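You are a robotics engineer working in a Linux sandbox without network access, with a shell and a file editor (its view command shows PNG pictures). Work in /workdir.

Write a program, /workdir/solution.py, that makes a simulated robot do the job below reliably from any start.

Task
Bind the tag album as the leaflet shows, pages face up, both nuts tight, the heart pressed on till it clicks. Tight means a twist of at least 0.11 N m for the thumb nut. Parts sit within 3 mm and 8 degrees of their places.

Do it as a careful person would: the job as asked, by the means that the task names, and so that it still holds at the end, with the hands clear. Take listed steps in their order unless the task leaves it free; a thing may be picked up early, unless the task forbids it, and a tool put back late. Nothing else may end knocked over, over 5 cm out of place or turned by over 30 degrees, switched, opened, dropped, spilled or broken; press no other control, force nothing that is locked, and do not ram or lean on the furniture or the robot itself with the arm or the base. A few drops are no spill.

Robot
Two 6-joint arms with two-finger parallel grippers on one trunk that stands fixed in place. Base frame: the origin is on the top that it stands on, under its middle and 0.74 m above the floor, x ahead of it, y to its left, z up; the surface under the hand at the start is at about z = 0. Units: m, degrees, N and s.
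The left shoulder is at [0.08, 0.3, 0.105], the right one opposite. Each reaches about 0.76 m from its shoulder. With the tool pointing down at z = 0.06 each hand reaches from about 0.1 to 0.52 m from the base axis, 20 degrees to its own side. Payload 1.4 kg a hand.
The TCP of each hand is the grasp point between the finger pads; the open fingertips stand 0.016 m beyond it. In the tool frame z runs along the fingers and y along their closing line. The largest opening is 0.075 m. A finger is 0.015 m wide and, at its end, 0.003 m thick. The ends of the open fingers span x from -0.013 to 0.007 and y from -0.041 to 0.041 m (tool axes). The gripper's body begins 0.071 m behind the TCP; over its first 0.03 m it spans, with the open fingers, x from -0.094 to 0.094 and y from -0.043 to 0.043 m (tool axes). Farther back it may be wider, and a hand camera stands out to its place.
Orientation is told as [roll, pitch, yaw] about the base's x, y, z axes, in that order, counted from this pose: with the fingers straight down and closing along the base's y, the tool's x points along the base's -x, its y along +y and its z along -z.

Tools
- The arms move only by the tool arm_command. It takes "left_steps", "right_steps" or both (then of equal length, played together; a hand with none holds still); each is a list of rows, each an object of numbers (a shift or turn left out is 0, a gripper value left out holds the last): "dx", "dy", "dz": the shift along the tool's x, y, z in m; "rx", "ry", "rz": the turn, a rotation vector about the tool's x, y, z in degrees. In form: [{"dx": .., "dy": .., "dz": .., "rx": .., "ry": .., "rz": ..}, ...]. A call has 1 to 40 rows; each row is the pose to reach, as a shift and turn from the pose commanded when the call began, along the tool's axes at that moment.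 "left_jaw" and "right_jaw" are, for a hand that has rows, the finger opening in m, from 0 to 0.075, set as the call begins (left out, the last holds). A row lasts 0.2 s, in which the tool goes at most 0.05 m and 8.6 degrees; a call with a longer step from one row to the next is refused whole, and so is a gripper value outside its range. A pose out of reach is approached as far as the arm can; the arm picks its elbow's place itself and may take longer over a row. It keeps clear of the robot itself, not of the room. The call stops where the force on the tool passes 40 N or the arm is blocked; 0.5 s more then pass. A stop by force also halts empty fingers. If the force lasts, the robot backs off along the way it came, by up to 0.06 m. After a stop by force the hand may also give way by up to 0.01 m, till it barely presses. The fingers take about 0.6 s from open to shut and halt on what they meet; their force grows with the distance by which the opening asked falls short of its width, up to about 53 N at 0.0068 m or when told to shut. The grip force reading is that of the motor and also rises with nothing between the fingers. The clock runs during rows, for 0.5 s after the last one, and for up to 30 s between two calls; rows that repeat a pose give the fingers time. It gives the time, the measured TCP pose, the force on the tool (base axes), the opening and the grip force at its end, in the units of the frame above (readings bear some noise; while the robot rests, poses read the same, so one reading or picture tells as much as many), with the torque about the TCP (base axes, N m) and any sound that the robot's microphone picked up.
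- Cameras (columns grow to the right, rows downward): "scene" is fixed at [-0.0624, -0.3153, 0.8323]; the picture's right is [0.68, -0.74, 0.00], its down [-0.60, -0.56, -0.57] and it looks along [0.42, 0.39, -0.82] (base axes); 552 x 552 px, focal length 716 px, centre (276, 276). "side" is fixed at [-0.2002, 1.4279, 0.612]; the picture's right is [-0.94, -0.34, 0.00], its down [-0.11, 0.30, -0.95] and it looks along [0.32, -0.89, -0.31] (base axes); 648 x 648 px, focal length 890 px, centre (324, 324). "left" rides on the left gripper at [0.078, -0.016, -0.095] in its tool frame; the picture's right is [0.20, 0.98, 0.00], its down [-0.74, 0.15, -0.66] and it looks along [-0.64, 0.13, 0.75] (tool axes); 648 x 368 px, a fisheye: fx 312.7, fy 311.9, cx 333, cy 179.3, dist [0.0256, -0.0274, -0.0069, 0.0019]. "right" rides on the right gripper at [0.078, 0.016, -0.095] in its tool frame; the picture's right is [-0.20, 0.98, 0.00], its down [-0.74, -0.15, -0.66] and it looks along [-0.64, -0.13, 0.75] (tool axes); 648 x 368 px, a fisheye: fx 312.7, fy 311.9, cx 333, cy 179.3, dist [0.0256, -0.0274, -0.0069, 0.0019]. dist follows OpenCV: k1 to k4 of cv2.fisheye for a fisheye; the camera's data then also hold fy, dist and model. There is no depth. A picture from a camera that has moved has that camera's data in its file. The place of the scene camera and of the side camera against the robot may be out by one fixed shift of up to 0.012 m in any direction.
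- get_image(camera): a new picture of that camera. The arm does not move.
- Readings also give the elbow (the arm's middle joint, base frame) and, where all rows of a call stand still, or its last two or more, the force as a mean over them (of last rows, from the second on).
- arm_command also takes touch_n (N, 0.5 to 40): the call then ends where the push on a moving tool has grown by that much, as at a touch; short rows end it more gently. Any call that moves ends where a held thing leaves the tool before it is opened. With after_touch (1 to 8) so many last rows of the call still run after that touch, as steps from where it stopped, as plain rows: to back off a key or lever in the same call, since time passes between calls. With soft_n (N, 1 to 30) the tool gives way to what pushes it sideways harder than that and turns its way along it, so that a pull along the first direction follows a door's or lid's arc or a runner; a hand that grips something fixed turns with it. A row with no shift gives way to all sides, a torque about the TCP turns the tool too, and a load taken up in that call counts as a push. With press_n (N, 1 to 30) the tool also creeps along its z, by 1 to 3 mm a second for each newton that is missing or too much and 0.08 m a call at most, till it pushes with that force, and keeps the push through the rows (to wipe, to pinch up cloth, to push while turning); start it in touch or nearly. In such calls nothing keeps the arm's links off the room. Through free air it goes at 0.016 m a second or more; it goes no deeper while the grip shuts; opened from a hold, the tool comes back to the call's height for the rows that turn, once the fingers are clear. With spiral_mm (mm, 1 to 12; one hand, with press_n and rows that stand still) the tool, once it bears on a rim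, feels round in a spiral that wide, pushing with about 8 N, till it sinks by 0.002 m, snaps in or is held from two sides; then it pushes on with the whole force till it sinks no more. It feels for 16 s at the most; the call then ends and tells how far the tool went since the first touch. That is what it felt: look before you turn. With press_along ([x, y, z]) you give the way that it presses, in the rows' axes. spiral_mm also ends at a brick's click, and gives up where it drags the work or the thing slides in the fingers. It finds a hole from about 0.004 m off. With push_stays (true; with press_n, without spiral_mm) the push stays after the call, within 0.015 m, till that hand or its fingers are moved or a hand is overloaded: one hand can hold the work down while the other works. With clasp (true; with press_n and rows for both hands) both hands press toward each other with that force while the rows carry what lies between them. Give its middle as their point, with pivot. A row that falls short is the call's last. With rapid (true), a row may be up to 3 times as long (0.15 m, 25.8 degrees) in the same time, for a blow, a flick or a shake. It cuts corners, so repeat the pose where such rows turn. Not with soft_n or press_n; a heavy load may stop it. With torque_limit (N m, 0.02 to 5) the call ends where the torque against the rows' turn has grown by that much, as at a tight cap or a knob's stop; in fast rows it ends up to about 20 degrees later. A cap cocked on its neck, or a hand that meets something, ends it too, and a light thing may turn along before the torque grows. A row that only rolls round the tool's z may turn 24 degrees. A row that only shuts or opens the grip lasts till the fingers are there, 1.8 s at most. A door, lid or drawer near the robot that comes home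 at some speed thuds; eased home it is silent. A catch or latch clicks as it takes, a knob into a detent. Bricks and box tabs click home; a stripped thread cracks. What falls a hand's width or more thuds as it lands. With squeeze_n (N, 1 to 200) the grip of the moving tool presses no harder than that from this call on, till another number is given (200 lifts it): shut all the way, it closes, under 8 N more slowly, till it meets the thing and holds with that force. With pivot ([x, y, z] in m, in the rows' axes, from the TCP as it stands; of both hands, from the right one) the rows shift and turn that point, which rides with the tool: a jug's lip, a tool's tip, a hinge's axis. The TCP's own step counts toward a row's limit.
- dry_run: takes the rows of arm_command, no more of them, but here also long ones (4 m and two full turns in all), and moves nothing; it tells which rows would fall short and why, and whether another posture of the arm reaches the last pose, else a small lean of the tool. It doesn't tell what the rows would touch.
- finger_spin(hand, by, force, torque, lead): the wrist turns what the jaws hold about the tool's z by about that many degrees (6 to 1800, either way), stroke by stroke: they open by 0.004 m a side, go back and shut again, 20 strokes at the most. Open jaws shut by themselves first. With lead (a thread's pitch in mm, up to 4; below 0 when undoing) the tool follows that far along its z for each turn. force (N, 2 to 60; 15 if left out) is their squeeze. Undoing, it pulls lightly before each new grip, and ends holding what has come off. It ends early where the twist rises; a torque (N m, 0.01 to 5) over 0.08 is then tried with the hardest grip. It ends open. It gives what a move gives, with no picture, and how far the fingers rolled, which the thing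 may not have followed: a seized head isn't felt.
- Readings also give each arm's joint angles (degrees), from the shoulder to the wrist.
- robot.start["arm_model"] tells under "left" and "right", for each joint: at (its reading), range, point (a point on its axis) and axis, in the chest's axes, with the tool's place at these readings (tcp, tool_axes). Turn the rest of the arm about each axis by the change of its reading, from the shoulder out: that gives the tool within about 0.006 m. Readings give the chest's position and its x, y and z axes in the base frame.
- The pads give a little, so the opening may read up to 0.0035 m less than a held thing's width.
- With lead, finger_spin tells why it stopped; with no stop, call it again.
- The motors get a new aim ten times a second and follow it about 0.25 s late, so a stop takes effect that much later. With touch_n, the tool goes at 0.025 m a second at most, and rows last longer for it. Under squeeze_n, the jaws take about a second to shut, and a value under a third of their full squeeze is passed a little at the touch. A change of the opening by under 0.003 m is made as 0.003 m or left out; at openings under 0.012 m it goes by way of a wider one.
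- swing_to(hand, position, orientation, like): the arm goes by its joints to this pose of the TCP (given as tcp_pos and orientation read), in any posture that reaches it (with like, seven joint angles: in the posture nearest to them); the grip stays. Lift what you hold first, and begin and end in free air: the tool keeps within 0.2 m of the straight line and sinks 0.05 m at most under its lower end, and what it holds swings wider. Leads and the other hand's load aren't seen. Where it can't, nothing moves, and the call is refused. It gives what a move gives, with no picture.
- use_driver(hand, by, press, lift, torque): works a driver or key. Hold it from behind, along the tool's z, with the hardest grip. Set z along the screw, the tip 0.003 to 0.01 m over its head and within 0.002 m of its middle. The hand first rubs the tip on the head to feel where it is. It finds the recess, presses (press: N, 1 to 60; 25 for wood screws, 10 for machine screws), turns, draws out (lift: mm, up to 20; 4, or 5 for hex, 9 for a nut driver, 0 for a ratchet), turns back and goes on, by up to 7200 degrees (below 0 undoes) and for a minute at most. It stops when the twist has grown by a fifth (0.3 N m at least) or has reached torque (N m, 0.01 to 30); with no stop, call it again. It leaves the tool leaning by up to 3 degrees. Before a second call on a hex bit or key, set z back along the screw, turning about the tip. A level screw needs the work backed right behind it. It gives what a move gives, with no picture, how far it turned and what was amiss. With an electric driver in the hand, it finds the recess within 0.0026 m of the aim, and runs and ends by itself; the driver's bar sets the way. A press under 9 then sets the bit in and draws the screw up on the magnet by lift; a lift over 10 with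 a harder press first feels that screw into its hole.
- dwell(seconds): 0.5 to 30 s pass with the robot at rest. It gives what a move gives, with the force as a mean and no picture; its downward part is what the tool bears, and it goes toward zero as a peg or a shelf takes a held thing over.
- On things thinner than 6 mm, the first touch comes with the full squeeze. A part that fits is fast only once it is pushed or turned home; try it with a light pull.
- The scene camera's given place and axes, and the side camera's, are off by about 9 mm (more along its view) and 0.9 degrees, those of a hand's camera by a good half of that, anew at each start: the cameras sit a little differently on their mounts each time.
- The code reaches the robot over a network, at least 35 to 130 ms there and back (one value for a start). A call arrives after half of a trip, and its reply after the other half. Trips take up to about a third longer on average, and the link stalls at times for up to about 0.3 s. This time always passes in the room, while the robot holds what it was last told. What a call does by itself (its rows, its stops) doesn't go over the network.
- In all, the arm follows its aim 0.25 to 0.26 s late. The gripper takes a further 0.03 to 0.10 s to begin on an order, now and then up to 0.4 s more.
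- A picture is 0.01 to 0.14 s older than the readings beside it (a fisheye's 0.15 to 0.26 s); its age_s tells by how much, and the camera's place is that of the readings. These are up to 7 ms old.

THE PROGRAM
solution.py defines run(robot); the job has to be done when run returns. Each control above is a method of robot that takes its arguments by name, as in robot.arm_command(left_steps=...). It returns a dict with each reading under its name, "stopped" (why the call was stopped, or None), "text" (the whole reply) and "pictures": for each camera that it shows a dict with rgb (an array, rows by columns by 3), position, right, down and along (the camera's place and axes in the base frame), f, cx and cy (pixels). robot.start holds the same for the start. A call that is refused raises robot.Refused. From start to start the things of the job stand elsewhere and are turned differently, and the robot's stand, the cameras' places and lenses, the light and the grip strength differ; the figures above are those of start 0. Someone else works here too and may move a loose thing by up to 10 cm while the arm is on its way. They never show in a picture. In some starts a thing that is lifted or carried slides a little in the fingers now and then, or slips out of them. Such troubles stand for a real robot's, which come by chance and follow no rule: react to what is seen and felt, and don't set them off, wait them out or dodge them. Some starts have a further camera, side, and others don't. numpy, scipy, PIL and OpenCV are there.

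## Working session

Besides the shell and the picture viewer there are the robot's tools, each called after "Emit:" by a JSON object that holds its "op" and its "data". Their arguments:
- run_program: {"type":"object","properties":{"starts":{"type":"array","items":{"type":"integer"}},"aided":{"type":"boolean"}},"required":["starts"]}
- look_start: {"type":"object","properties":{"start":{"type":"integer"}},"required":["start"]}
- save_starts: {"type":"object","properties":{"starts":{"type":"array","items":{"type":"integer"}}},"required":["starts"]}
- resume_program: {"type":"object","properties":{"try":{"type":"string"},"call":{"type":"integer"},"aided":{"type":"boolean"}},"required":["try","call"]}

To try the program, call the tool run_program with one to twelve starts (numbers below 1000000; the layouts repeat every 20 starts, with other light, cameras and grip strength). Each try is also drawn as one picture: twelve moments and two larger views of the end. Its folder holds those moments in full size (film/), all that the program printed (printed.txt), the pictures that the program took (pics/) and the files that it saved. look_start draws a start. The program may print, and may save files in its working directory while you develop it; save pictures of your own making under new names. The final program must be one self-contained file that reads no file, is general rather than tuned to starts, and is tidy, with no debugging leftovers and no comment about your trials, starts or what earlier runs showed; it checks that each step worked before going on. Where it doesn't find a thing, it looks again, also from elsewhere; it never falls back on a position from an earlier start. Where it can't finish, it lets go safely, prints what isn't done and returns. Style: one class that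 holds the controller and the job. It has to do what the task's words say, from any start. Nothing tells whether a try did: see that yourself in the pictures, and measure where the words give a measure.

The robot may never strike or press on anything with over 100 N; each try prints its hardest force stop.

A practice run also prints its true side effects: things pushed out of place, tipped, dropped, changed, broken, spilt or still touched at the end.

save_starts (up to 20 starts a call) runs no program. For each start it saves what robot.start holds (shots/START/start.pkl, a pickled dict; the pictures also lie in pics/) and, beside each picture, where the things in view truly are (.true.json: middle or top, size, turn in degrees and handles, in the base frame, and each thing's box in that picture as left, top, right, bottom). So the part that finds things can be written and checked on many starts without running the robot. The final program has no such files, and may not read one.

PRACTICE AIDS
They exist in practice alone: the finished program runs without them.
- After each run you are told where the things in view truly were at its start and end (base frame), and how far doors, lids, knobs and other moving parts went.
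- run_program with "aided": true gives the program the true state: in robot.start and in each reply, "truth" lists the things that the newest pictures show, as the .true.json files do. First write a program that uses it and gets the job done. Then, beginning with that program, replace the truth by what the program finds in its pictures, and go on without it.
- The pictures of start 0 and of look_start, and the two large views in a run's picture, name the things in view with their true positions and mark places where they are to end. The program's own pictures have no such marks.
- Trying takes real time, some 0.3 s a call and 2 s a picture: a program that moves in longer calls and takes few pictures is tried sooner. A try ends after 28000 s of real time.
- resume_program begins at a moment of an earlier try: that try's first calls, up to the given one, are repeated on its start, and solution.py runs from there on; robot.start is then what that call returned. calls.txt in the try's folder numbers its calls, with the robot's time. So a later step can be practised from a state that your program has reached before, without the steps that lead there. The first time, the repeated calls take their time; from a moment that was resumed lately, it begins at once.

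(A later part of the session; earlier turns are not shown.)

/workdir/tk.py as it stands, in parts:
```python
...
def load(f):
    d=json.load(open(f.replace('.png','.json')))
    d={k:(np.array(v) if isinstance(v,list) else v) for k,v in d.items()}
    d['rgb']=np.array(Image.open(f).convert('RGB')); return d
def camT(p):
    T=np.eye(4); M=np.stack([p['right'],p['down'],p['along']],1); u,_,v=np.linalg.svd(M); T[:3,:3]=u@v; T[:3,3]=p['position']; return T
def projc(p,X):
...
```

```bash
mkdir -p /workdir/src && cd /workdir && cat > src/a_geometry.py <<'EOF'
"""Binds the tag album.

Lengths are in mm. Poses are 4 x 4 matrices in the kit board's frame, whose
origin is the middle of its top, unless a name says otherwise. Every picture of
a hand camera is matched with a drawn model of the kit. That tells where the
hand truly is, where the parts lie and how a held part sits in the fingers.
"""
from itertools import product
from types import SimpleNamespace as Record

import cv2
import numpy as np
from numpy.linalg import inv, norm
from scipy.spatial.transform import Rotation

# ------------------------------------------------------------------ geometry

DOWN = np.diag([-1., 1., -1., 1.])  # the tool with its fingers straight down


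def twist(step):
    """The pose that has this shift and rotation vector."""
    pose = np.eye(4)
    pose[:3, :3] = cv2.Rodrigues(np.array(step[3:], float))[0]
    pose[:3, 3] = step[:3]
    return pose


def untwist(pose):
    return np.r_[pose[:3, 3], Rotation.from_matrix(pose[:3, :3]).as_rotvec()]


def frame(x=0., y=0., z=0., yaw=0., pitch=0., roll=0.):
    pose = np.eye(4)
    pose[:3, :3] = Rotation.from_euler('ZYX', [yaw, pitch, roll], degrees=True).as_matrix()
    pose[:3, 3] = x, y, z
    return pose


def apply(pose, points):
    return np.asarray(points) @ pose[:3, :3].T + pose[:3, 3]


def nudge(pose, step):
    """The pose shifted and turned about its own origin, along the outer axes."""
    moved = twist(step) @ pose
    moved[:3, 3] = pose[:3, 3] + step[:3]
    return moved


def gap(pose, goal):
    """The step that nudges the pose to the goal."""
    return np.r_[goal[:3, 3] - pose[:3, 3], untwist(goal @ inv(pose))[3:]]


def raised(pose, height):
    return frame(z=height) @ pose


def heading(pose):
    return np.degrees(np.arctan2(pose[1, 0], pose[0, 0]))


def tilt(pose):
    return np.degrees(np.arccos(np.clip(abs(pose[2, 2]), 0, 1)))


def sigma(shift, rise, lean, turn):
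    """Uncertainty of a pose: sideways and up in mm, in tilt and in heading in degrees."""
    return np.r_[shift, shift, rise, np.radians([lean, lean, turn])]

EOF
cat > src/b_kit.py <<'EOF'

# ------------------------------------------------------------------- the kit

GREY, DESK, WOOD, KRAFT = (175, 177, 173), (190, 165, 120), (180, 140, 100), (165, 128, 88)
CREAM, WHITE, DARK, BRASS = (228, 228, 218), (222, 225, 228), (45, 42, 42), (150, 112, 28)
ROSE, NAVY, LEAF, RED = (165, 65, 95), (58, 72, 122), (70, 128, 92), (165, 50, 65)
PAGES = dict(  # colour, place on the board, tags
    green=((80, 148, 102), 5, (('heart', ROSE), ('disc', NAVY), ('card', LEAF))),
    blue=((75, 118, 185), -95, (('heart', LEAF), ('disc', ROSE), ('card', NAVY))),
    pink=((232, 165, 188), 100, (('card', NAVY), ('heart', LEAF), ('disc', ROSE))))
NEST = frame(-35)
SEAT = 8.  # height of the rails and pedestals on which the flat parts wait
SHEET, STRIP, COVER_LABEL = 3., 4., 5.8  # thicknesses
POSTS = np.array([[19., 40., 0.], [19., -40., 0.]])
POST_TOP = 36.4
SLOT = (-8.4, -30.8)
NUT_HEIGHT = 12.
HEART_HEIGHT, PEG = 9., 5.
HEART_REST = frame(z=7., pitch=26)  # a loose heart leans on its peg
HEART_EDGE = np.array([(8, 0), (10.5, 2), (12, 6), (11, 10.5), (7.5, 13.3), (3, 14), (-1, 12.5),
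                       (-5, 8.8), (-8.5, 4.8), (-12, 0)])


def line(start, end, count):
    return np.linspace(start, end, count, endpoint=False)


def arc(x, y, radius, start, end, count):
    angle = np.radians(line(start, end, count))
    return np.c_[x + radius * np.cos(angle), y + radius * np.sin(angle)]


def lift(outline, z):
    return np.c_[outline, np.full(len(outline), z)]


def put(outline, x, y, yaw=0):
    return apply(frame(x, y, 0, yaw), lift(outline, 0))[:, :2]


def disc(radius, count=16):
    return arc(0, 0, radius, 0, 360, count)


def box(length, width, corner=0, step=3.2):
    sides = []
    for k, (a, b) in enumerate([(length / 2, width / 2), (width / 2, length / 2)] * 2):
        side = line((a, corner - b), (a, b - corner), max(2, round(2 * (b - corner) / step)))
        if corner:
            side = np.vstack([side, arc(a - corner, b - corner, corner, 0, 90, 3)])
        sides.append(put(side, 0, 0, 90 * k))
    return np.vstack(sides)


def mirrored(half):
    return np.vstack([half, half[-2:0:-1] * [1, -1]])


def prism(outline, low, high, colour, marks=(), weight=.7, shade=.62):
    """An upright prism with flat marks on its top. The weight says how far its edges are trusted."""
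    return Record(outline=outline, low=low, high=high, colour=np.array(colour, float),
                  marks=marks, weight=weight, shade=shade)


def holes(x):
    return [(put(disc(3.4), x, y), DARK) for y in POSTS[:, 1]]


def sheet_shape(colour, label_height, marks, pierced=True):
    return [prism(box(56, 112, 3), 0, SHEET, colour, holes(POSTS[0, 0]) if pierced else (), .5),
            prism(put(box(33, 100), -8.5, 0), SHEET, SHEET + label_height, CREAM, marks)]


def tag_marks(tags):
    lobe = arc(5, 7.27, 7.53, -75, 135.3, 11)
    outlines = dict(disc=disc(13.55, 28), card=box(24.1, 28.15, 5.8),
                    heart=mirrored(np.vstack([lobe, np.linspace((-.35, 12.57), (-12.6, 0), 8)])))
    return [(put(outlines[kind], -8.45, y, yaw), colour)
            for (kind, colour), y, yaw in zip(tags, (32, 0, -32), (-6, 1, 8))]


def board_shape():
    return [prism(box(300, 560, step=8), -11, 0, GREY, weight=.5),
            prism(put(box(7.8, 170), -33, -184), 0, SEAT, WOOD, weight=.5),
            prism(put(box(7.8, 170), -97, -184), 0, SEAT, WOOD, weight=.5),
            prism(put(box(20.5, 24), 90, 0), 0, 8.4, WOOD, [(put(box(6.2, 9.6), 90, 0), DARK)], .5)]


def nest_shape():
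    ends = [put(box(73.1, 7.8), 0, y) for y in (60.55, -60.55)]
    sides = [put(box(7.8, 22.5), x, y) for x, y in product((32.65, -32.65), (45.4, -45.4))]
    return [prism(wall, 0, 5.8, WOOD, weight=.5) for wall in ends + sides]


def posts_shape():
    levels = np.linspace(SHEET, POST_TOP, 12)
    return [prism(put(disc(2.95, 20), x, y), low, high, BRASS, weight=.7, shade=.9)
            for (x, y, _), (low, high) in product(POSTS, zip(levels, levels[1:]))]


def strip_shape():
    return [prism(box(16, 112, 3), 0, STRIP, WHITE, holes(0))]


def nut_shape():
    return [prism(disc(10, 28), 0, NUT_HEIGHT, BRASS, [(disc(3), DARK)], 1, .7)]


def heart_shape():
    return [prism(box(5, 8), -PEG, 0, DARK, weight=0),
            prism(mirrored(HEART_EDGE), 0, HEART_HEIGHT, RED, weight=1)]

EOF
cat > src/c_vision.py <<'EOF'

# -------------------------------------------------------------------- vision

HIDDEN = 1  # face number of what the robot covers in a picture
CAMERA_SIGMA = sigma(12, 12, 3, 3)

# Three ridges of a finger at eight depths: x, and y outward from the pad.
FINGER_DEPTHS = np.array([16, 14, 6, -4, -12, -30, -48, -58.])
FINGER_RIDGES = np.array([
    [[5.5, 5.8, 5.5, 5.3, 5.7, 5.5, 5.2, 4.3], [2.1, 2.8, 4.5, 6.3, 7.6, 15.4, 23.2, 25.7]],
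    [[4.6, 3.8, 3.9, 4.1, 4.9, 6.7, 8, 9], [0, 0, 0, .2, .9, 2, 3.6, 4]],
    [[-1.4, -6.9, -14.1, -23.3, -31, -45.4, -52.4, -56], [0, 0, 0, .4, 1, 1.7, 1, 0]]])


def fingers(opening):
    """Points in the tool's frame, indexed by finger, ridge and depth."""
    return np.array([[np.c_[x, side * (opening / 2 + y), FINGER_DEPTHS] for x, y in FINGER_RIDGES]
                     for side in (-1, 1)])


def make_view(picture):
    """A picture with its colours balanced, its lens, and its camera's pose as read (base frame)."""
    image = picture['rgb'].astype(np.float32)
    soft = cv2.GaussianBlur(image, (0, 0), 2)
    light = soft.mean(2)
    colourful = np.ptp(soft, axis=2) / (light + 1)
    bright = light >= np.median(light)
    neutral = bright & (colourful <= np.median(colourful[bright]))
    image *= (GREY / np.maximum(np.median(soft[neutral], 0), 1)).astype(np.float32)

    soft = cv2.GaussianBlur(image, (0, 0), 1.2)
    dark = ((soft.max(2) < 85) & (np.ptp(soft, axis=2) < 28)).astype(np.uint8)
    dark = cv2.morphologyEx(dark, cv2.MORPH_CLOSE, np.ones((5, 5)))
    dark = cv2.morphologyEx(dark, cv2.MORPH_OPEN, np.ones((3, 3)))
    _, labels, stats, _ = cv2.connectedComponentsWithStats(dark)
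    robot = (stats[labels, cv2.CC_STAT_AREA] > 1500) & (labels > 0)

    pose = np.eye(4)
    pose[:3, :3] = Rotation.from_matrix(np.c_[picture['right'], picture['down'], picture['along']]).as_matrix()
    pose[:3, 3] = np.array(picture['position']) * 1000
    return Record(image=cv2.GaussianBlur(image, (0, 0), .7), size=light.shape, robot=robot, pose=pose,
                  hidden=cv2.dilate(robot.astype(np.uint8), np.ones((7, 7))) > 0,
                  focal=np.array([picture['f'], picture.get('fy', picture['f'])]),
                  centre=np.array([picture['cx'], picture['cy']]), fisheye=picture.get('dist'))


def overhead(x, y, length, width, step):
    """A view from far above on a patch of the board, with step mm to a pixel."""
    size = (int(width / step) | 1, int(length / step) | 1)
    return Record(size=size, hidden=np.zeros(size, bool), focal=np.full(2, 1e6 / step), fisheye=None,
                  centre=np.array(size[::-1]) // 2, pose=frame(x, y, 1e6, roll=180))


def bulge(view, angle):
    square = np.minimum(angle, 1.3) ** 2
    return 1 + square * np.polyval(view.fisheye[::-1], square)


def project(view, points):
    """Pixels of points given in the camera's frame."""
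    if view.fisheye is None:
        scale = 1 / np.maximum(points[:, 2], 10)
    else:
        radius = np.hypot(points[:, 0], points[:, 1]) + 1e-9
        angle = np.arctan2(radius, points[:, 2])
        scale = angle * bulge(view, angle) / radius
    return view.centre + view.focal * points[:, :2] * scale[:, None]


def ground(view, pixels, height):
    """Where the rays of these pixels meet a level plane."""
    flat = (pixels - view.centre) / view.focal
    depth = np.ones(len(flat))
    if view.fisheye is not None:
        angle = radius = norm(flat, axis=1) + 1e-9
        for _ in range(8):
            angle = radius / bulge(view, angle)
        depth = radius / np.tan(angle)
    rays = np.c_[flat, depth] @ view.pose[:3, :3].T
    return view.pose[:3, 3] + rays * ((height - view.pose[2, 3]) / rays[:, 2:])


def fill(canvas, pixels, value):
    corners = np.round(np.clip(pixels, -4000, 4000) * 16).astype(np.int32)
    cv2.fillPoly(canvas, [corners], int(value), cv2.LINE_8, 4)


def draw(view, things, traced=(), shift=np.eye(4)):
    """Draws the things, lowest first, as a map of numbered faces.

    The traced things are drawn shifted, and their edges are listed as rows:
    the place before the shift, the direction, the face and a weight.
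    """
    faces = np.zeros(view.size, np.int32)
    colours, owners, heights, edges = [DESK, DARK], [None, None], [-11, 0], [np.zeros((0, 8))]
    blocks = [(thing, block) for thing in things for block in thing.shape]
    for thing, block in sorted(blocks, key=lambda b: b[0].pose[2, 3] + b[1].high):
        trace = any(thing is other for other in traced)
        seen = inv(view.pose) @ (shift @ thing.pose if trace else thing.pose)

        def paint(pixels, colour):
            fill(faces, pixels, len(colours))
            colours.append(colour)
            owners.append(thing)
            heights.append(apply(thing.pose, lift(block.outline, block.high))[:, 2].max())
            return len(colours) - 1

        def note(start, end, face, weight):
            if trace:
                edges.append(np.c_[apply(thing.pose, (start + end) / 2), (end - start) @ thing.pose[:3, :3].T,
                                   np.full(len(start), face), np.ones(len(start)) * weight])

        top, foot = lift(block.outline, block.high), lift(block.outline, block.low)
        top_pixels, foot_pixels = project(view, apply(seen, top)), project(view, apply(seen, foot))
        after = np.roll(np.arange(len(top)), -1)
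        facing = np.cross(inv(seen)[:3, 3] - top, top[after] - top)[:, 2] > 0
        for first in np.flatnonzero(facing & ~np.roll(facing, 1)):
            run = (first + np.arange(np.argmin(np.roll(facing, -first)) + 1)) % len(top)
            side = paint(np.vstack([top_pixels[run], foot_pixels[run[::-1]]]), block.colour * block.shade)
            note(foot[run[:-1]], foot[run[1:]], side, .3 * block.weight)
            note(foot[run[[0]]], top[run[[0]]], side, block.weight)
            note(foot[run[[-1]]], top[run[[-1]]], side, block.weight)
        note(top, top[after], paint(top_pixels, block.colour), block.weight * np.where(facing, .6, 1))
        for outline, colour in block.marks:
            mark = lift(outline, block.high)
            note(mark, np.roll(mark, -1, 0), paint(project(view, apply(seen, mark)), colour), 1)
    faces[view.hidden] = HIDDEN
    return Record(faces=faces, colours=np.array(colours, float), owners=owners,
                  heights=np.array(heights), edges=np.vstack(edges))


def pick(table, pixels, outside):
    column, row = np.round(pixels).astype(int).T
    inside = (column >= 2) & (column < table.shape[1] - 2) & (row >= 2) & (row < table.shape[0] - 2)
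    return np.where(inside, table[row * inside, column * inside], outside)


def normals(view, points, directions):
    """Unit normals, in the picture, of short edges in the camera's frame, and the edges' lengths."""
    span = project(view, points + directions / 2) - project(view, points - directions / 2)
    length = norm(span, axis=1) + 1e-9
    return span[:, ::-1] * [1, -1] / length[:, None], length


def seek_edges(image, pixels, normal, change, reach):
    """Seeks each expected change of colour along its normal. Gives the pixels and their certainty."""
    steps = np.arange(-reach - 1, reach + 1.01, .5)
    profile = 0
    for aside in (-1.2, 0, 1.2):
        start = pixels + aside * normal[:, ::-1] * [-1, 1]
        where = (start[:, None] + steps[:, None] * normal[:, None]).astype(np.float32)
        profile += cv2.remap(image, where, None, cv2.INTER_CUBIC, borderMode=cv2.BORDER_REPLICATE) / 3
    size = norm(change, axis=1)
    slope = np.einsum('nsc,nc->ns', profile[:, 2:] - profile[:, :-2], change / size[:, None])
    middle, steps = slope[:, 1:-1], steps[2:-2]
    peaks = (middle >= slope[:, 2:]) & (middle > slope[:, :-2])
    score = peaks * np.minimum(middle, .3 * size[:, None]) * np.exp(-.75 * (steps / reach) ** 2)
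    best = score.argmax(1)
    before, peak, after = (slope[np.arange(len(best)), best + k] for k in range(3))
    offset = steps[best] + np.clip(.25 * (before - after) / np.minimum(before - 2 * peak + after, -1e-6), -1, 1)
    certainty = (score.max(1) > 0) * np.clip((peak - 4) / 20, 0, 1) * np.clip(peak / (.15 * size), 0, 1)
    return pixels + offset[:, None] * normal, certainty


def solve(view, seen, points, pixels, normal, weight, spread, scale, step, rounds=4):
    """The step of the points' frame, seen from the camera, that brings them onto their edges."""
    for _ in range(rounds):
        moved = apply(twist(step), points)
        before = apply(seen, moved)
        shown = project(view, before)
        miss = ((shown - pixels) * normal).sum(1)
        pull = np.stack([((project(view, before + .01 * axis) - shown) * normal).sum(1) * 100
                         for axis in seen[:3, :3].T], 1)
        slope = np.c_[pull, np.cross(moved - step[:3], pull)]
        trust = weight ** 2 / (1 + (miss / scale) ** 2) / scale ** 2
        change = -np.linalg.solve(slope.T @ (slope * trust[:, None]) + np.diag(spread ** -2),
                                  slope.T @ (trust * miss) + step / spread ** 2)
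        step = untwist(nudge(twist(step), change))
    return step, miss


def fit(view, things, traced, pivot, spread, reaches):
    """Shifts the traced things, as one, onto their edges in the picture.

    Gives the shift, the share of their visible edges that agree, and how much edge is visible.
    """
    step, share, visible = np.zeros(6), 0., 0.
    for reach in reaches:
        shift = pivot @ twist(step) @ inv(pivot)
        drawing = draw(view, things, traced, shift)
        points, directions, face, weight = np.split(drawing.edges, [3, 6, 7], 1)
        seen = inv(view.pose) @ shift
        pixels = project(view, apply(seen, points))
        normal, length = normals(view, apply(seen, points), directions @ seen[:3, :3].T)
        far_a, a, b, far_b = (pick(drawing.faces, pixels + k * normal, HIDDEN) for k in (-2.8, -1.6, 1.6, 2.8))
        change = drawing.colours[b] - drawing.colours[a]
        weight = weight[:, 0] * np.sqrt(np.minimum(length / 4, 1)) * np.where((a == far_a) & (b == far_b), 1, .4)
        use = ((a == face[:, 0]) != (b == face[:, 0])) & (norm(change, axis=1) > 25) & (weight > 0)
        use &= (np.c_[far_a, a, b, far_b] != HIDDEN).all(1)
        if use.sum() < 6:
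            return np.eye(4), 0., 0.
        found, certainty = seek_edges(view.image, pixels[use], normal[use], change[use], reach)
        step, miss = solve(view, inv(view.pose) @ pivot, apply(inv(pivot), points[use]), found, normal[use],
                           weight[use] * certainty, spread, reach / 4, step)
        visible = weight[use].sum()
        share = (weight[use] * certainty * (abs(miss) < 1)).sum() / visible
    return pivot @ twist(step) @ inv(pivot), share, visible


def contrasts(image, blur):
    """Brightness and two colour differences, for matching patches."""
    red, green, blue = cv2.split(cv2.GaussianBlur(image.astype(np.float32), (0, 0), blur))
    return np.dstack([(red + green + blue) / 3, red - green, red - blue])


def fit_patches(view, things, reach=40, half=15):
    """A rough shift of all things onto the picture, from matching patches of their drawing."""
    drawing = draw(view, things)
    expected = contrasts(drawing.colours[drawing.faces], 1.3)
    image = np.pad(contrasts(view.image, 1), ((reach, reach), (reach, reach), (0, 0)), mode='edge')
    free = cv2.erode((~view.hidden).astype(np.uint8), np.ones((2 * half + 5,) * 2), borderValue=0)
    corners = free * sum(cv2.cornerMinEigenVal(layer, 2 * half - 7) for layer in cv2.split(expected))
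    pairs = []
    while len(pairs) < 50 and corners.max() > 5:
        _, _, _, (x, y) = cv2.minMaxLoc(corners)
        cv2.circle(corners, (x, y), 18, 0, -1)
        scores = cv2.matchTemplate(image[y - half:y + half + 2 * reach + 1, x - half:x + half + 2 * reach + 1],
                                   expected[y - half:y + half + 1, x - half:x + half + 1], cv2.TM_CCOEFF_NORMED)
        _, score, _, (u, v) = cv2.minMaxLoc(scores)
        if score > .55:
            pairs.append((x, y, x + u - reach, y + v - reach))
    if len(pairs) < 4:
        return np.eye(4)
    drawn, found = np.split(np.array(pairs, float), 2, 1)
    points = apply(inv(view.pose), ground(view, drawn, SEAT + 2))

    def match(chosen, weight, scale, step):
        twice = np.repeat(chosen, 2)
        return solve(view, np.eye(4), points[twice], found[twice], np.tile(np.eye(2), (len(chosen), 1)),
                     np.full(len(twice), weight), CAMERA_SIGMA, scale, step)[0]

    def support(step):
        return (1 / (16 + norm(project(view, apply(twist(step), points)) - found, axis=1) ** 2)).sum()

    random = np.random.default_rng(0)
    guesses = [match(random.choice(len(points), 3, replace=False), 30., 60, np.zeros(6)) for _ in range(30)]
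    return view.pose @ twist(match(np.arange(len(points)), 1., 2.5, max(guesses, key=support))) @ inv(view.pose)


def spot(view, shape, rest, headings, others, area, count=5):
    """The likeliest poses of a shape that lies, like rest, anywhere in an overhead area."""
    height = rest[2, 3] + shape[-1].high - 2
    grid = np.indices(area.size)[::-1].reshape(2, -1).T
    pixels = project(view, apply(inv(view.pose), ground(area, grid, height)))
    covered = cv2.dilate((draw(view, others).faces > 0).astype(np.uint8), np.ones((3, 3)))
    free = pick(covered, pixels, 1).reshape(area.size) == 0
    if not free.any():
        return []
    image = cv2.remap(view.image, pixels.astype(np.float32).reshape(*area.size, 2), None, cv2.INTER_LINEAR)
    image[~free] = np.median(image[free], 0)
    image = contrasts(image, 1)
    image += np.random.default_rng(0).normal(0, 6, image.shape).astype(np.float32)  # blank places match nothing
    best, turned = np.full(area.size, -1, np.float32), np.zeros(area.size)
    for yaw in headings:
        pose = frame(yaw=yaw) @ rest
        extent = 2 * np.max([abs(apply(pose, lift(b.outline, b.high))).max(0) for b in shape], 0) + 14
        drawing = draw(overhead(0, 0, *extent[:2], 1e6 / area.focal[0]), [Record(shape=shape, pose=pose)])
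        drawing.colours[0] = GREY
        pattern = contrasts(drawing.colours[drawing.faces], 1)
        margin = [(side // 2, side // 2) for side in pattern.shape]
        score = cv2.matchTemplate(np.pad(image, margin[:2] + [(0, 0)], mode='edge'), pattern, cv2.TM_CCOEFF_NORMED)
        turned[score > best] = yaw
        best = np.maximum(best, score)
    poses = []
    while len(poses) < count and best.max() > .3:
        _, _, _, (u, v) = cv2.minMaxLoc(best)
        cv2.circle(best, (u, v), 6, -1, -1)
        poses.append(frame(*ground(area, np.array([[u, v]]), 0)[0, :2], 0, turned[v, u]) @ rest)
    return poses


def fit_fingers(view, mount, opening):
    """The camera's true pose on the tool, from the fingers' outline, and the share that agrees."""
    ridges = apply(inv(mount), fingers(opening))
    shares = np.linspace(.1, .9, 5)[:, None, None, None, None]
    along = np.diff(ridges, axis=2)
    tips = np.roll(ridges[:, :, :1], 1, 1) - ridges[:, :, :1]
    points = np.vstack([(ridges[:, :, :-1] + shares * along).reshape(-1, 3),
                        (ridges[:, :, :1] + shares[1::2] * tips).reshape(-1, 3)])
    directions = np.vstack([along.reshape(-1, 3)] * 5 + [tips.reshape(-1, 3)] * 2) / 5
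    outline = cv2.GaussianBlur(np.where(view.robot, 40, 170).astype(np.float32), (0, 0), 1.5)
    step, share = np.zeros(6), 0.
    for reach in (28, 20, 12, 6, 4, 2.5, 2):
        seen = twist(step)
        shadow = np.zeros(view.size, np.uint8)
        for finger, k in product(apply(seen, ridges), range(len(FINGER_DEPTHS) - 1)):
            hull = cv2.convexHull(project(view, finger[:, k:k + 2].reshape(-1, 3)).astype(np.float32))
            fill(shadow, hull[:, 0], 1)
        pixels = project(view, apply(seen, points))
        normal, length = normals(view, apply(seen, points), directions @ seen[:3, :3].T)
        a, b = (pick(shadow, pixels + k * normal, 0) for k in (-1.3, 1.3))
        normal[b > a] *= -1
        use = (a != b) & (pixels[:, 1] < .8 * view.size[0])
        image = np.dstack([outline] * 3) if reach > 6 else view.image
        found, certainty = seek_edges(image, pixels[use], normal[use], np.full((use.sum(), 3), 130.), reach)
        step, miss = solve(view, np.eye(4), points[use], found, normal[use],
                           certainty * np.sqrt(np.minimum(length[use] / 16, .25)),
                           sigma(3, 3, .35, .35), reach / 4, step)
        share = np.mean(certainty * (abs(miss) < 1))
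    return mount @ inv(twist(step)), share

EOF
cat > lib.py <<'EOF'
# dev loader
import glob
exec(''.join(open(f).read() for f in sorted(glob.glob('/workdir/src/[a-z]_*.py'))))
EOF
cat > u1.py <<'EOF'
from lib import *
import pickle,time
np.set_printoptions(precision=2,suppress=True,linewidth=200)
F,mounts=pickle.load(open('fing2.pkl','rb'))
for s in range(20):
    D=pickle.load(open(f'shots/{s}/start.pkl','rb'))
    for h in('left','right'):
        v=make_view(D['pictures'][h]); T=frame(*np.array(D[h+'_tcp_pos'])*1000,*D[h+'_orientation'][::-1])@DOWN
        M0=inv(T)@v.pose; t=time.time(); M,sh=fit_fingers(v,M0,D[h+'_gripper_width']*1000)
        print(s,h,M[:3,3]-M0[:3,3],M[:3,3]-mounts[s,h][:3,3]*1000,round(sh,2),round(time.time()-t,2))
EOF
python u1.py
```

```text
0 left [-1.47 -0.64 -3.5 ] [ 0.86  1.08 -0.2 ] 0.82 0.03
0 right [ 2.14  7.58 -2.88] [ 0.21 -0.01 -0.08] 0.92 0.02
1 left [ 1.49 -2.37 -3.1 ] [-0.12  0.03  0.  ] 0.85 0.02
1 right [-9.5  -3.13  5.63] [0.13 0.04 0.12] 0.92 0.03
2 left [ 4.07 -3.64 -4.12] [ 0.19  0.19 -0.09] 0.8 0.06
2 right [ 1.67 -0.79 -5.46] [0.22 0.29 0.15] 0.89 0.03
3 left [ 0.49  1.14 -4.71] [ 0.09 -0.29  0.05] 0.93 0.04
3 right [-0.4  -0.09  2.06] [ 0.11 -0.13 -0.01] 0.94 0.03
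4 left [-3.42  0.19  0.98] [ 0.02 -0.24 -0.19] 0.82 0.02
4 right [ 1.86 -2.77  0.13] [0.32 0.37 0.09] 0.93 0.02
5 left [0.24 1.6  4.75] [ 0.04 -0.06  0.01] 0.81 0.02
5 right [-7.05  1.96  7.87] [0.23 0.11 0.07] 0.93 0.02
6 left [-1.49 -1.5   0.5 ] [ 0.12 -0.12  0.07] 0.94 0.02
6 right [-11.79  -4.34  12.61] [-7.04 -5.35 12.01] 0.95 0.02
7 left [ 4.66 -2.36 -3.53] [ 0.15  0.11 -0.  ] 0.85 0.02
7 right [-0.34 -3.21 -0.34] [0.03 0.14 0.02] 0.75 0.02
8 left [-2.28  2.76 -5.47] [ 0.04 -0.12 -0.08] 0.92 0.03
8 right [-0.52  3.65  0.57] [0.22 0.21 0.13] 0.89 0.03
9 left [ 1.49 -3.26  3.56] [ 0.24  0.24 -0.08] 0.84 0.02
9 right [ 2.21  4.91 -0.74] [-6.15 -0.82 20.69] 0.16 0.03
10 left [-6.55 -0.55  4.76] [ 0.12 -0.02 -0.01] 0.96 0.02
10 right [ 1.96  8.82 -0.82] [0.11 0.1  0.06] 0.86 0.02
11 left [ 3.5   0.34 -7.51] [0.31 0.12 0.2 ] 0.9 0.02
11 right [-2.6  -1.64  2.48] [0.17 0.23 0.1 ] 0.96 0.02
12 left [ 5.66  2.74 -0.48] [ 0.09 -0.04  0.01] 0.81 0.02
12 right [-5.12  0.88  6.11] [ 0.16 -0.01  0.01] 0.94 0.02
13 left [ 2.24  1.86 -1.81] [ 0.18 -0.23  0.12] 0.94 0.02
13 right [-0.86 -0.97  6.11] [ 0.04 -0.14 -0.05] 0.94 0.03
14 left [ 0.49  0.69 -2.12] [ 0.26  0.33 -0.04] 0.94 0.03
14 right [-5.14  5.3   2.31] [0.08 0.11 0.01] 0.94 0.03
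15 left [ 5.08  1.39 -6.07] [ 0.05  0.21 -0.04] 0.96 0.03
15 right [ 2.98  3.99 -8.72] [0.04 0.39 0.03] 0.83 0.03
16 left [ 2.99 -0.59  3.19] [ 0.04 -0.07 -0.06] 0.94 0.03
16 right [-1.47  1.64 11.85] [ 0.04 -0.15 -0.17] 0.91 0.02
17 left [ 5.28 -4.44 -2.46] [0.15 0.06 0.  ] 0.89 0.03
17 right [-9.04 -1.59 13.66] [0.11 0.18 0.05] 0.85 0.03
18 left [-0.2   2.32 -0.11] [ 0.18 -0.21  0.14] 0.94 0.03
18 right [-5.87 -2.31  1.05] [ 0.25 -0.34 -0.  ] 0.87 0.03
19 left [ 7.75 -4.76 -8.08] [ 0.07  0.13 -0.11] 0.87 0.03
19 right [-1.84 -0.07  0.03] [0.15 0.05 0.05] 0.93 0.02
```

```bash
cd /workdir && sed -i 's/sigma(3, 3, .35, .35), reach/sigma(3, 7, .35, .35), reach/' src/c_vision.py && cat > src/d_arm.py <<'EOF'

# ---------------------------------------------------------------- kinematics

JOINTS = [0, 1, 3, 4, 5, 6]  # the third of the seven readings is no joint

# How far the truth may lie from the readings: by offsets of the joints, of the
# tool and of the shoulder, and by the sag of four joints for each N m.
ERROR_SIGMA = np.r_[np.radians([2] * 6), sigma(4, 4, 1.2, 1.2), sigma(12, 8, 1.2, 2), [.01] * 4]


def make_chain(model, chest):
    axes = np.array(model['axis'])[JOINTS] @ chest[:3, :3].T
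    tool = np.eye(4)
    tool[:3, :3] = Rotation.from_matrix(np.transpose(model['tool_axes'])).as_matrix()
    tool[:3, 3] = np.array(model['tcp']) * 1000
    return Record(axes=axes / norm(axes, axis=1)[:, None], tool=chest @ tool,
                  points=apply(chest, np.array(model['point'])[JOINTS] * 1000),
                  at=np.radians(model['at'])[JOINTS], limits=np.radians(model['range'])[JOINTS])


def forward(chain, joints):
    """The tool's pose in the base frame, how each joint moves it, and where the joints are."""
    pose, axes, points = np.eye(4), [], []
    for axis, point, angle in zip(chain.axes, chain.points, joints - chain.at):
        axes.append(pose[:3, :3] @ axis)
        points.append(apply(pose, point))
        turn = twist(np.r_[0, 0, 0, axis * angle])
        turn[:3, 3] = point - turn[:3, :3] @ point
        pose = pose @ turn
    pose = pose @ chain.tool
    return pose, np.c_[np.cross(axes, pose[:3, 3] - points), axes].T, np.array(points)


def inverse(chain, pose):
    """The elbow-up joint angles for a pose in the base frame, or None. Limits are not checked."""
    joints = chain.at.copy()
    outward = pose[:3, 3] - chain.points[0]
    joints[0] = np.arctan2(outward[1], outward[0]) * chain.axes[0, 2]
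    joints[5] += heading(pose @ inv(forward(chain, joints)[0])) * np.pi / 180 * np.sign(chain.axes[5, 2])
    for _ in range(25):
        reached, jacobian, _ = forward(chain, joints)
        miss = gap(reached, pose)
        if norm(miss[:3]) < .05 and norm(miss[3:]) < 1e-3:
            return (joints + np.pi) % (2 * np.pi) - np.pi
        change = np.linalg.lstsq(jacobian, miss, rcond=None)[0]
        joints += change / max(1, abs(change).max() / .4)
    return None


def leeway(chain, joints):
    """Degrees to the nearest limit of a joint. A nearly straight elbow counts as a limit."""
    if joints is None:
        return -180
    room = np.degrees(np.minimum(joints - chain.limits[:, 0], chain.limits[:, 1] - joints))
    return min(room.min(), np.degrees(joints[2]) - 15)


def error_terms(chain, joints):
    """How each source of error listed in ERROR_SIGMA nudges the true tool from where it is read."""
    pose, jacobian, points = forward(chain, joints)
    masses = [((points[1] + points[2]) / 2, 1.2, 1), ((points[2] + points[3]) / 2, 1., 2),
              (points[4], .4, 3), (apply(pose, [0, 0, -120]), .9, 5)]
    loads = [sum(np.cross(place - points[k], [0, 0, -.00981 * mass]) @ jacobian[3:, k]
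                 for place, mass, link in masses if link >= k) for k in range(1, 5)]
    shoulder = np.eye(6)
    shoulder[:3, 3:] = np.cross(np.eye(3), pose[:3, 3] - points[0]).T
    return np.c_[jacobian, np.kron(np.eye(2), pose[:3, :3]), shoulder, jacobian[:, 1:5] * loads]

EOF
cat > u2.py <<'EOF'
from lib import *
import pickle,time
np.set_printoptions(precision=0,suppress=True,linewidth=200)
D=pickle.load(open('shots/0/start.pkl','rb')); ch=make_chain(D['arm_model']['left'],frame(z=105))
t=time.time()
for yaw in(0,-90):
  for pitch in(0,-15):
    print('yaw',yaw,'pitch',pitch)
    for z in(30,70,100,130,160,200,240):
        print(z,[int(leeway(ch,inverse(ch,frame(60+r*np.cos(np.radians(yaw*.6)),300+r*np.sin(np.radians(yaw*.6)),z,yaw,pitch)@DOWN))) for r in range(120,560,40)])
print(time.time()-t)
EOF
python u2.py
```

```text
yaw 0 pitch 0
30 [30, 33, 34, 34, 32, 29, 25, 19, 10, -180, -180]
70 [20, 23, 25, 25, 23, 21, 16, 10, -1, -180, -180]
100 [13, 16, 17, 18, 17, 14, 10, 3, -180, -180, -180]
130 [6, 9, 11, 11, 10, 7, 3, -5, -180, -180, -180]
160 [0, 2, 4, 4, 3, 0, -5, -180, -180, -180, -180]
200 [-8, -6, -4, -4, -6, -10, -20, -180, -180, -180, -180]
240 [-17, -15, -14, -15, -18, -25, -180, -180, -180, -180, -180]
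yaw 0 pitch -15
30 [23, 28, 34, 42, 48, 48, 45, 42, 37, 30, 17]
70 [24, 31, 35, 38, 39, 38, 37, 33, 29, 21, -180]
100 [18, 24, 28, 31, 32, 32, 30, 27, 22, 12, -180]
130 [12, 18, 22, 24, 25, 25, 23, 20, 14, -1, -180]
160 [6, 11, 15, 17, 18, 18, 16, 12, 5, -180, -180]
200 [0, 3, 6, 8, 9, 8, 6, 0, -180, -180, -180]
240 [-8, -4, -2, 0, 0, -1, -6, -180, -180, -180, -180]
yaw -90 pitch 0
30 [29, 33, 34, 34, 33, 30, 26, 20, 12, -180, -180]
70 [19, 23, 24, 25, 24, 21, 17, 12, 2, -180, -180]
100 [12, 15, 17, 18, 17, 15, 11, 4, -9, -180, -180]
130 [5, 9, 10, 11, 10, 8, 4, -3, -180, -180, -180]
160 [0, 2, 4, 4, 3, 1, -3, -14, -180, -180, -180]
200 [-9, -6, -4, -4, -6, -9, -17, -180, -180, -180, -180]
240 [-17, -15, -14, -14, -17, -23, -180, -180, -180, -180, -180]
yaw -90 pitch -15
30 [24, 29, 35, 42, 45, 44, 42, 39, 34, 26, 11]
70 [22, 28, 33, 35, 36, 35, 33, 30, 25, 17, -180]
100 [16, 22, 26, 28, 29, 29, 27, 23, 18, 8, -180]
130 [10, 15, 19, 21, 22, 22, 20, 16, 10, -180, -180]
160 [4, 9, 12, 15, 15, 15, 13, 9, 0, -180, -180]
200 [-3, 0, 4, 6, 6, 5, 2, -3, -180, -180, -180]
240 [-11, -7, -4, -3, -3, -5, -10, -180, -180, -180, -180]
0.8627710342407227
```

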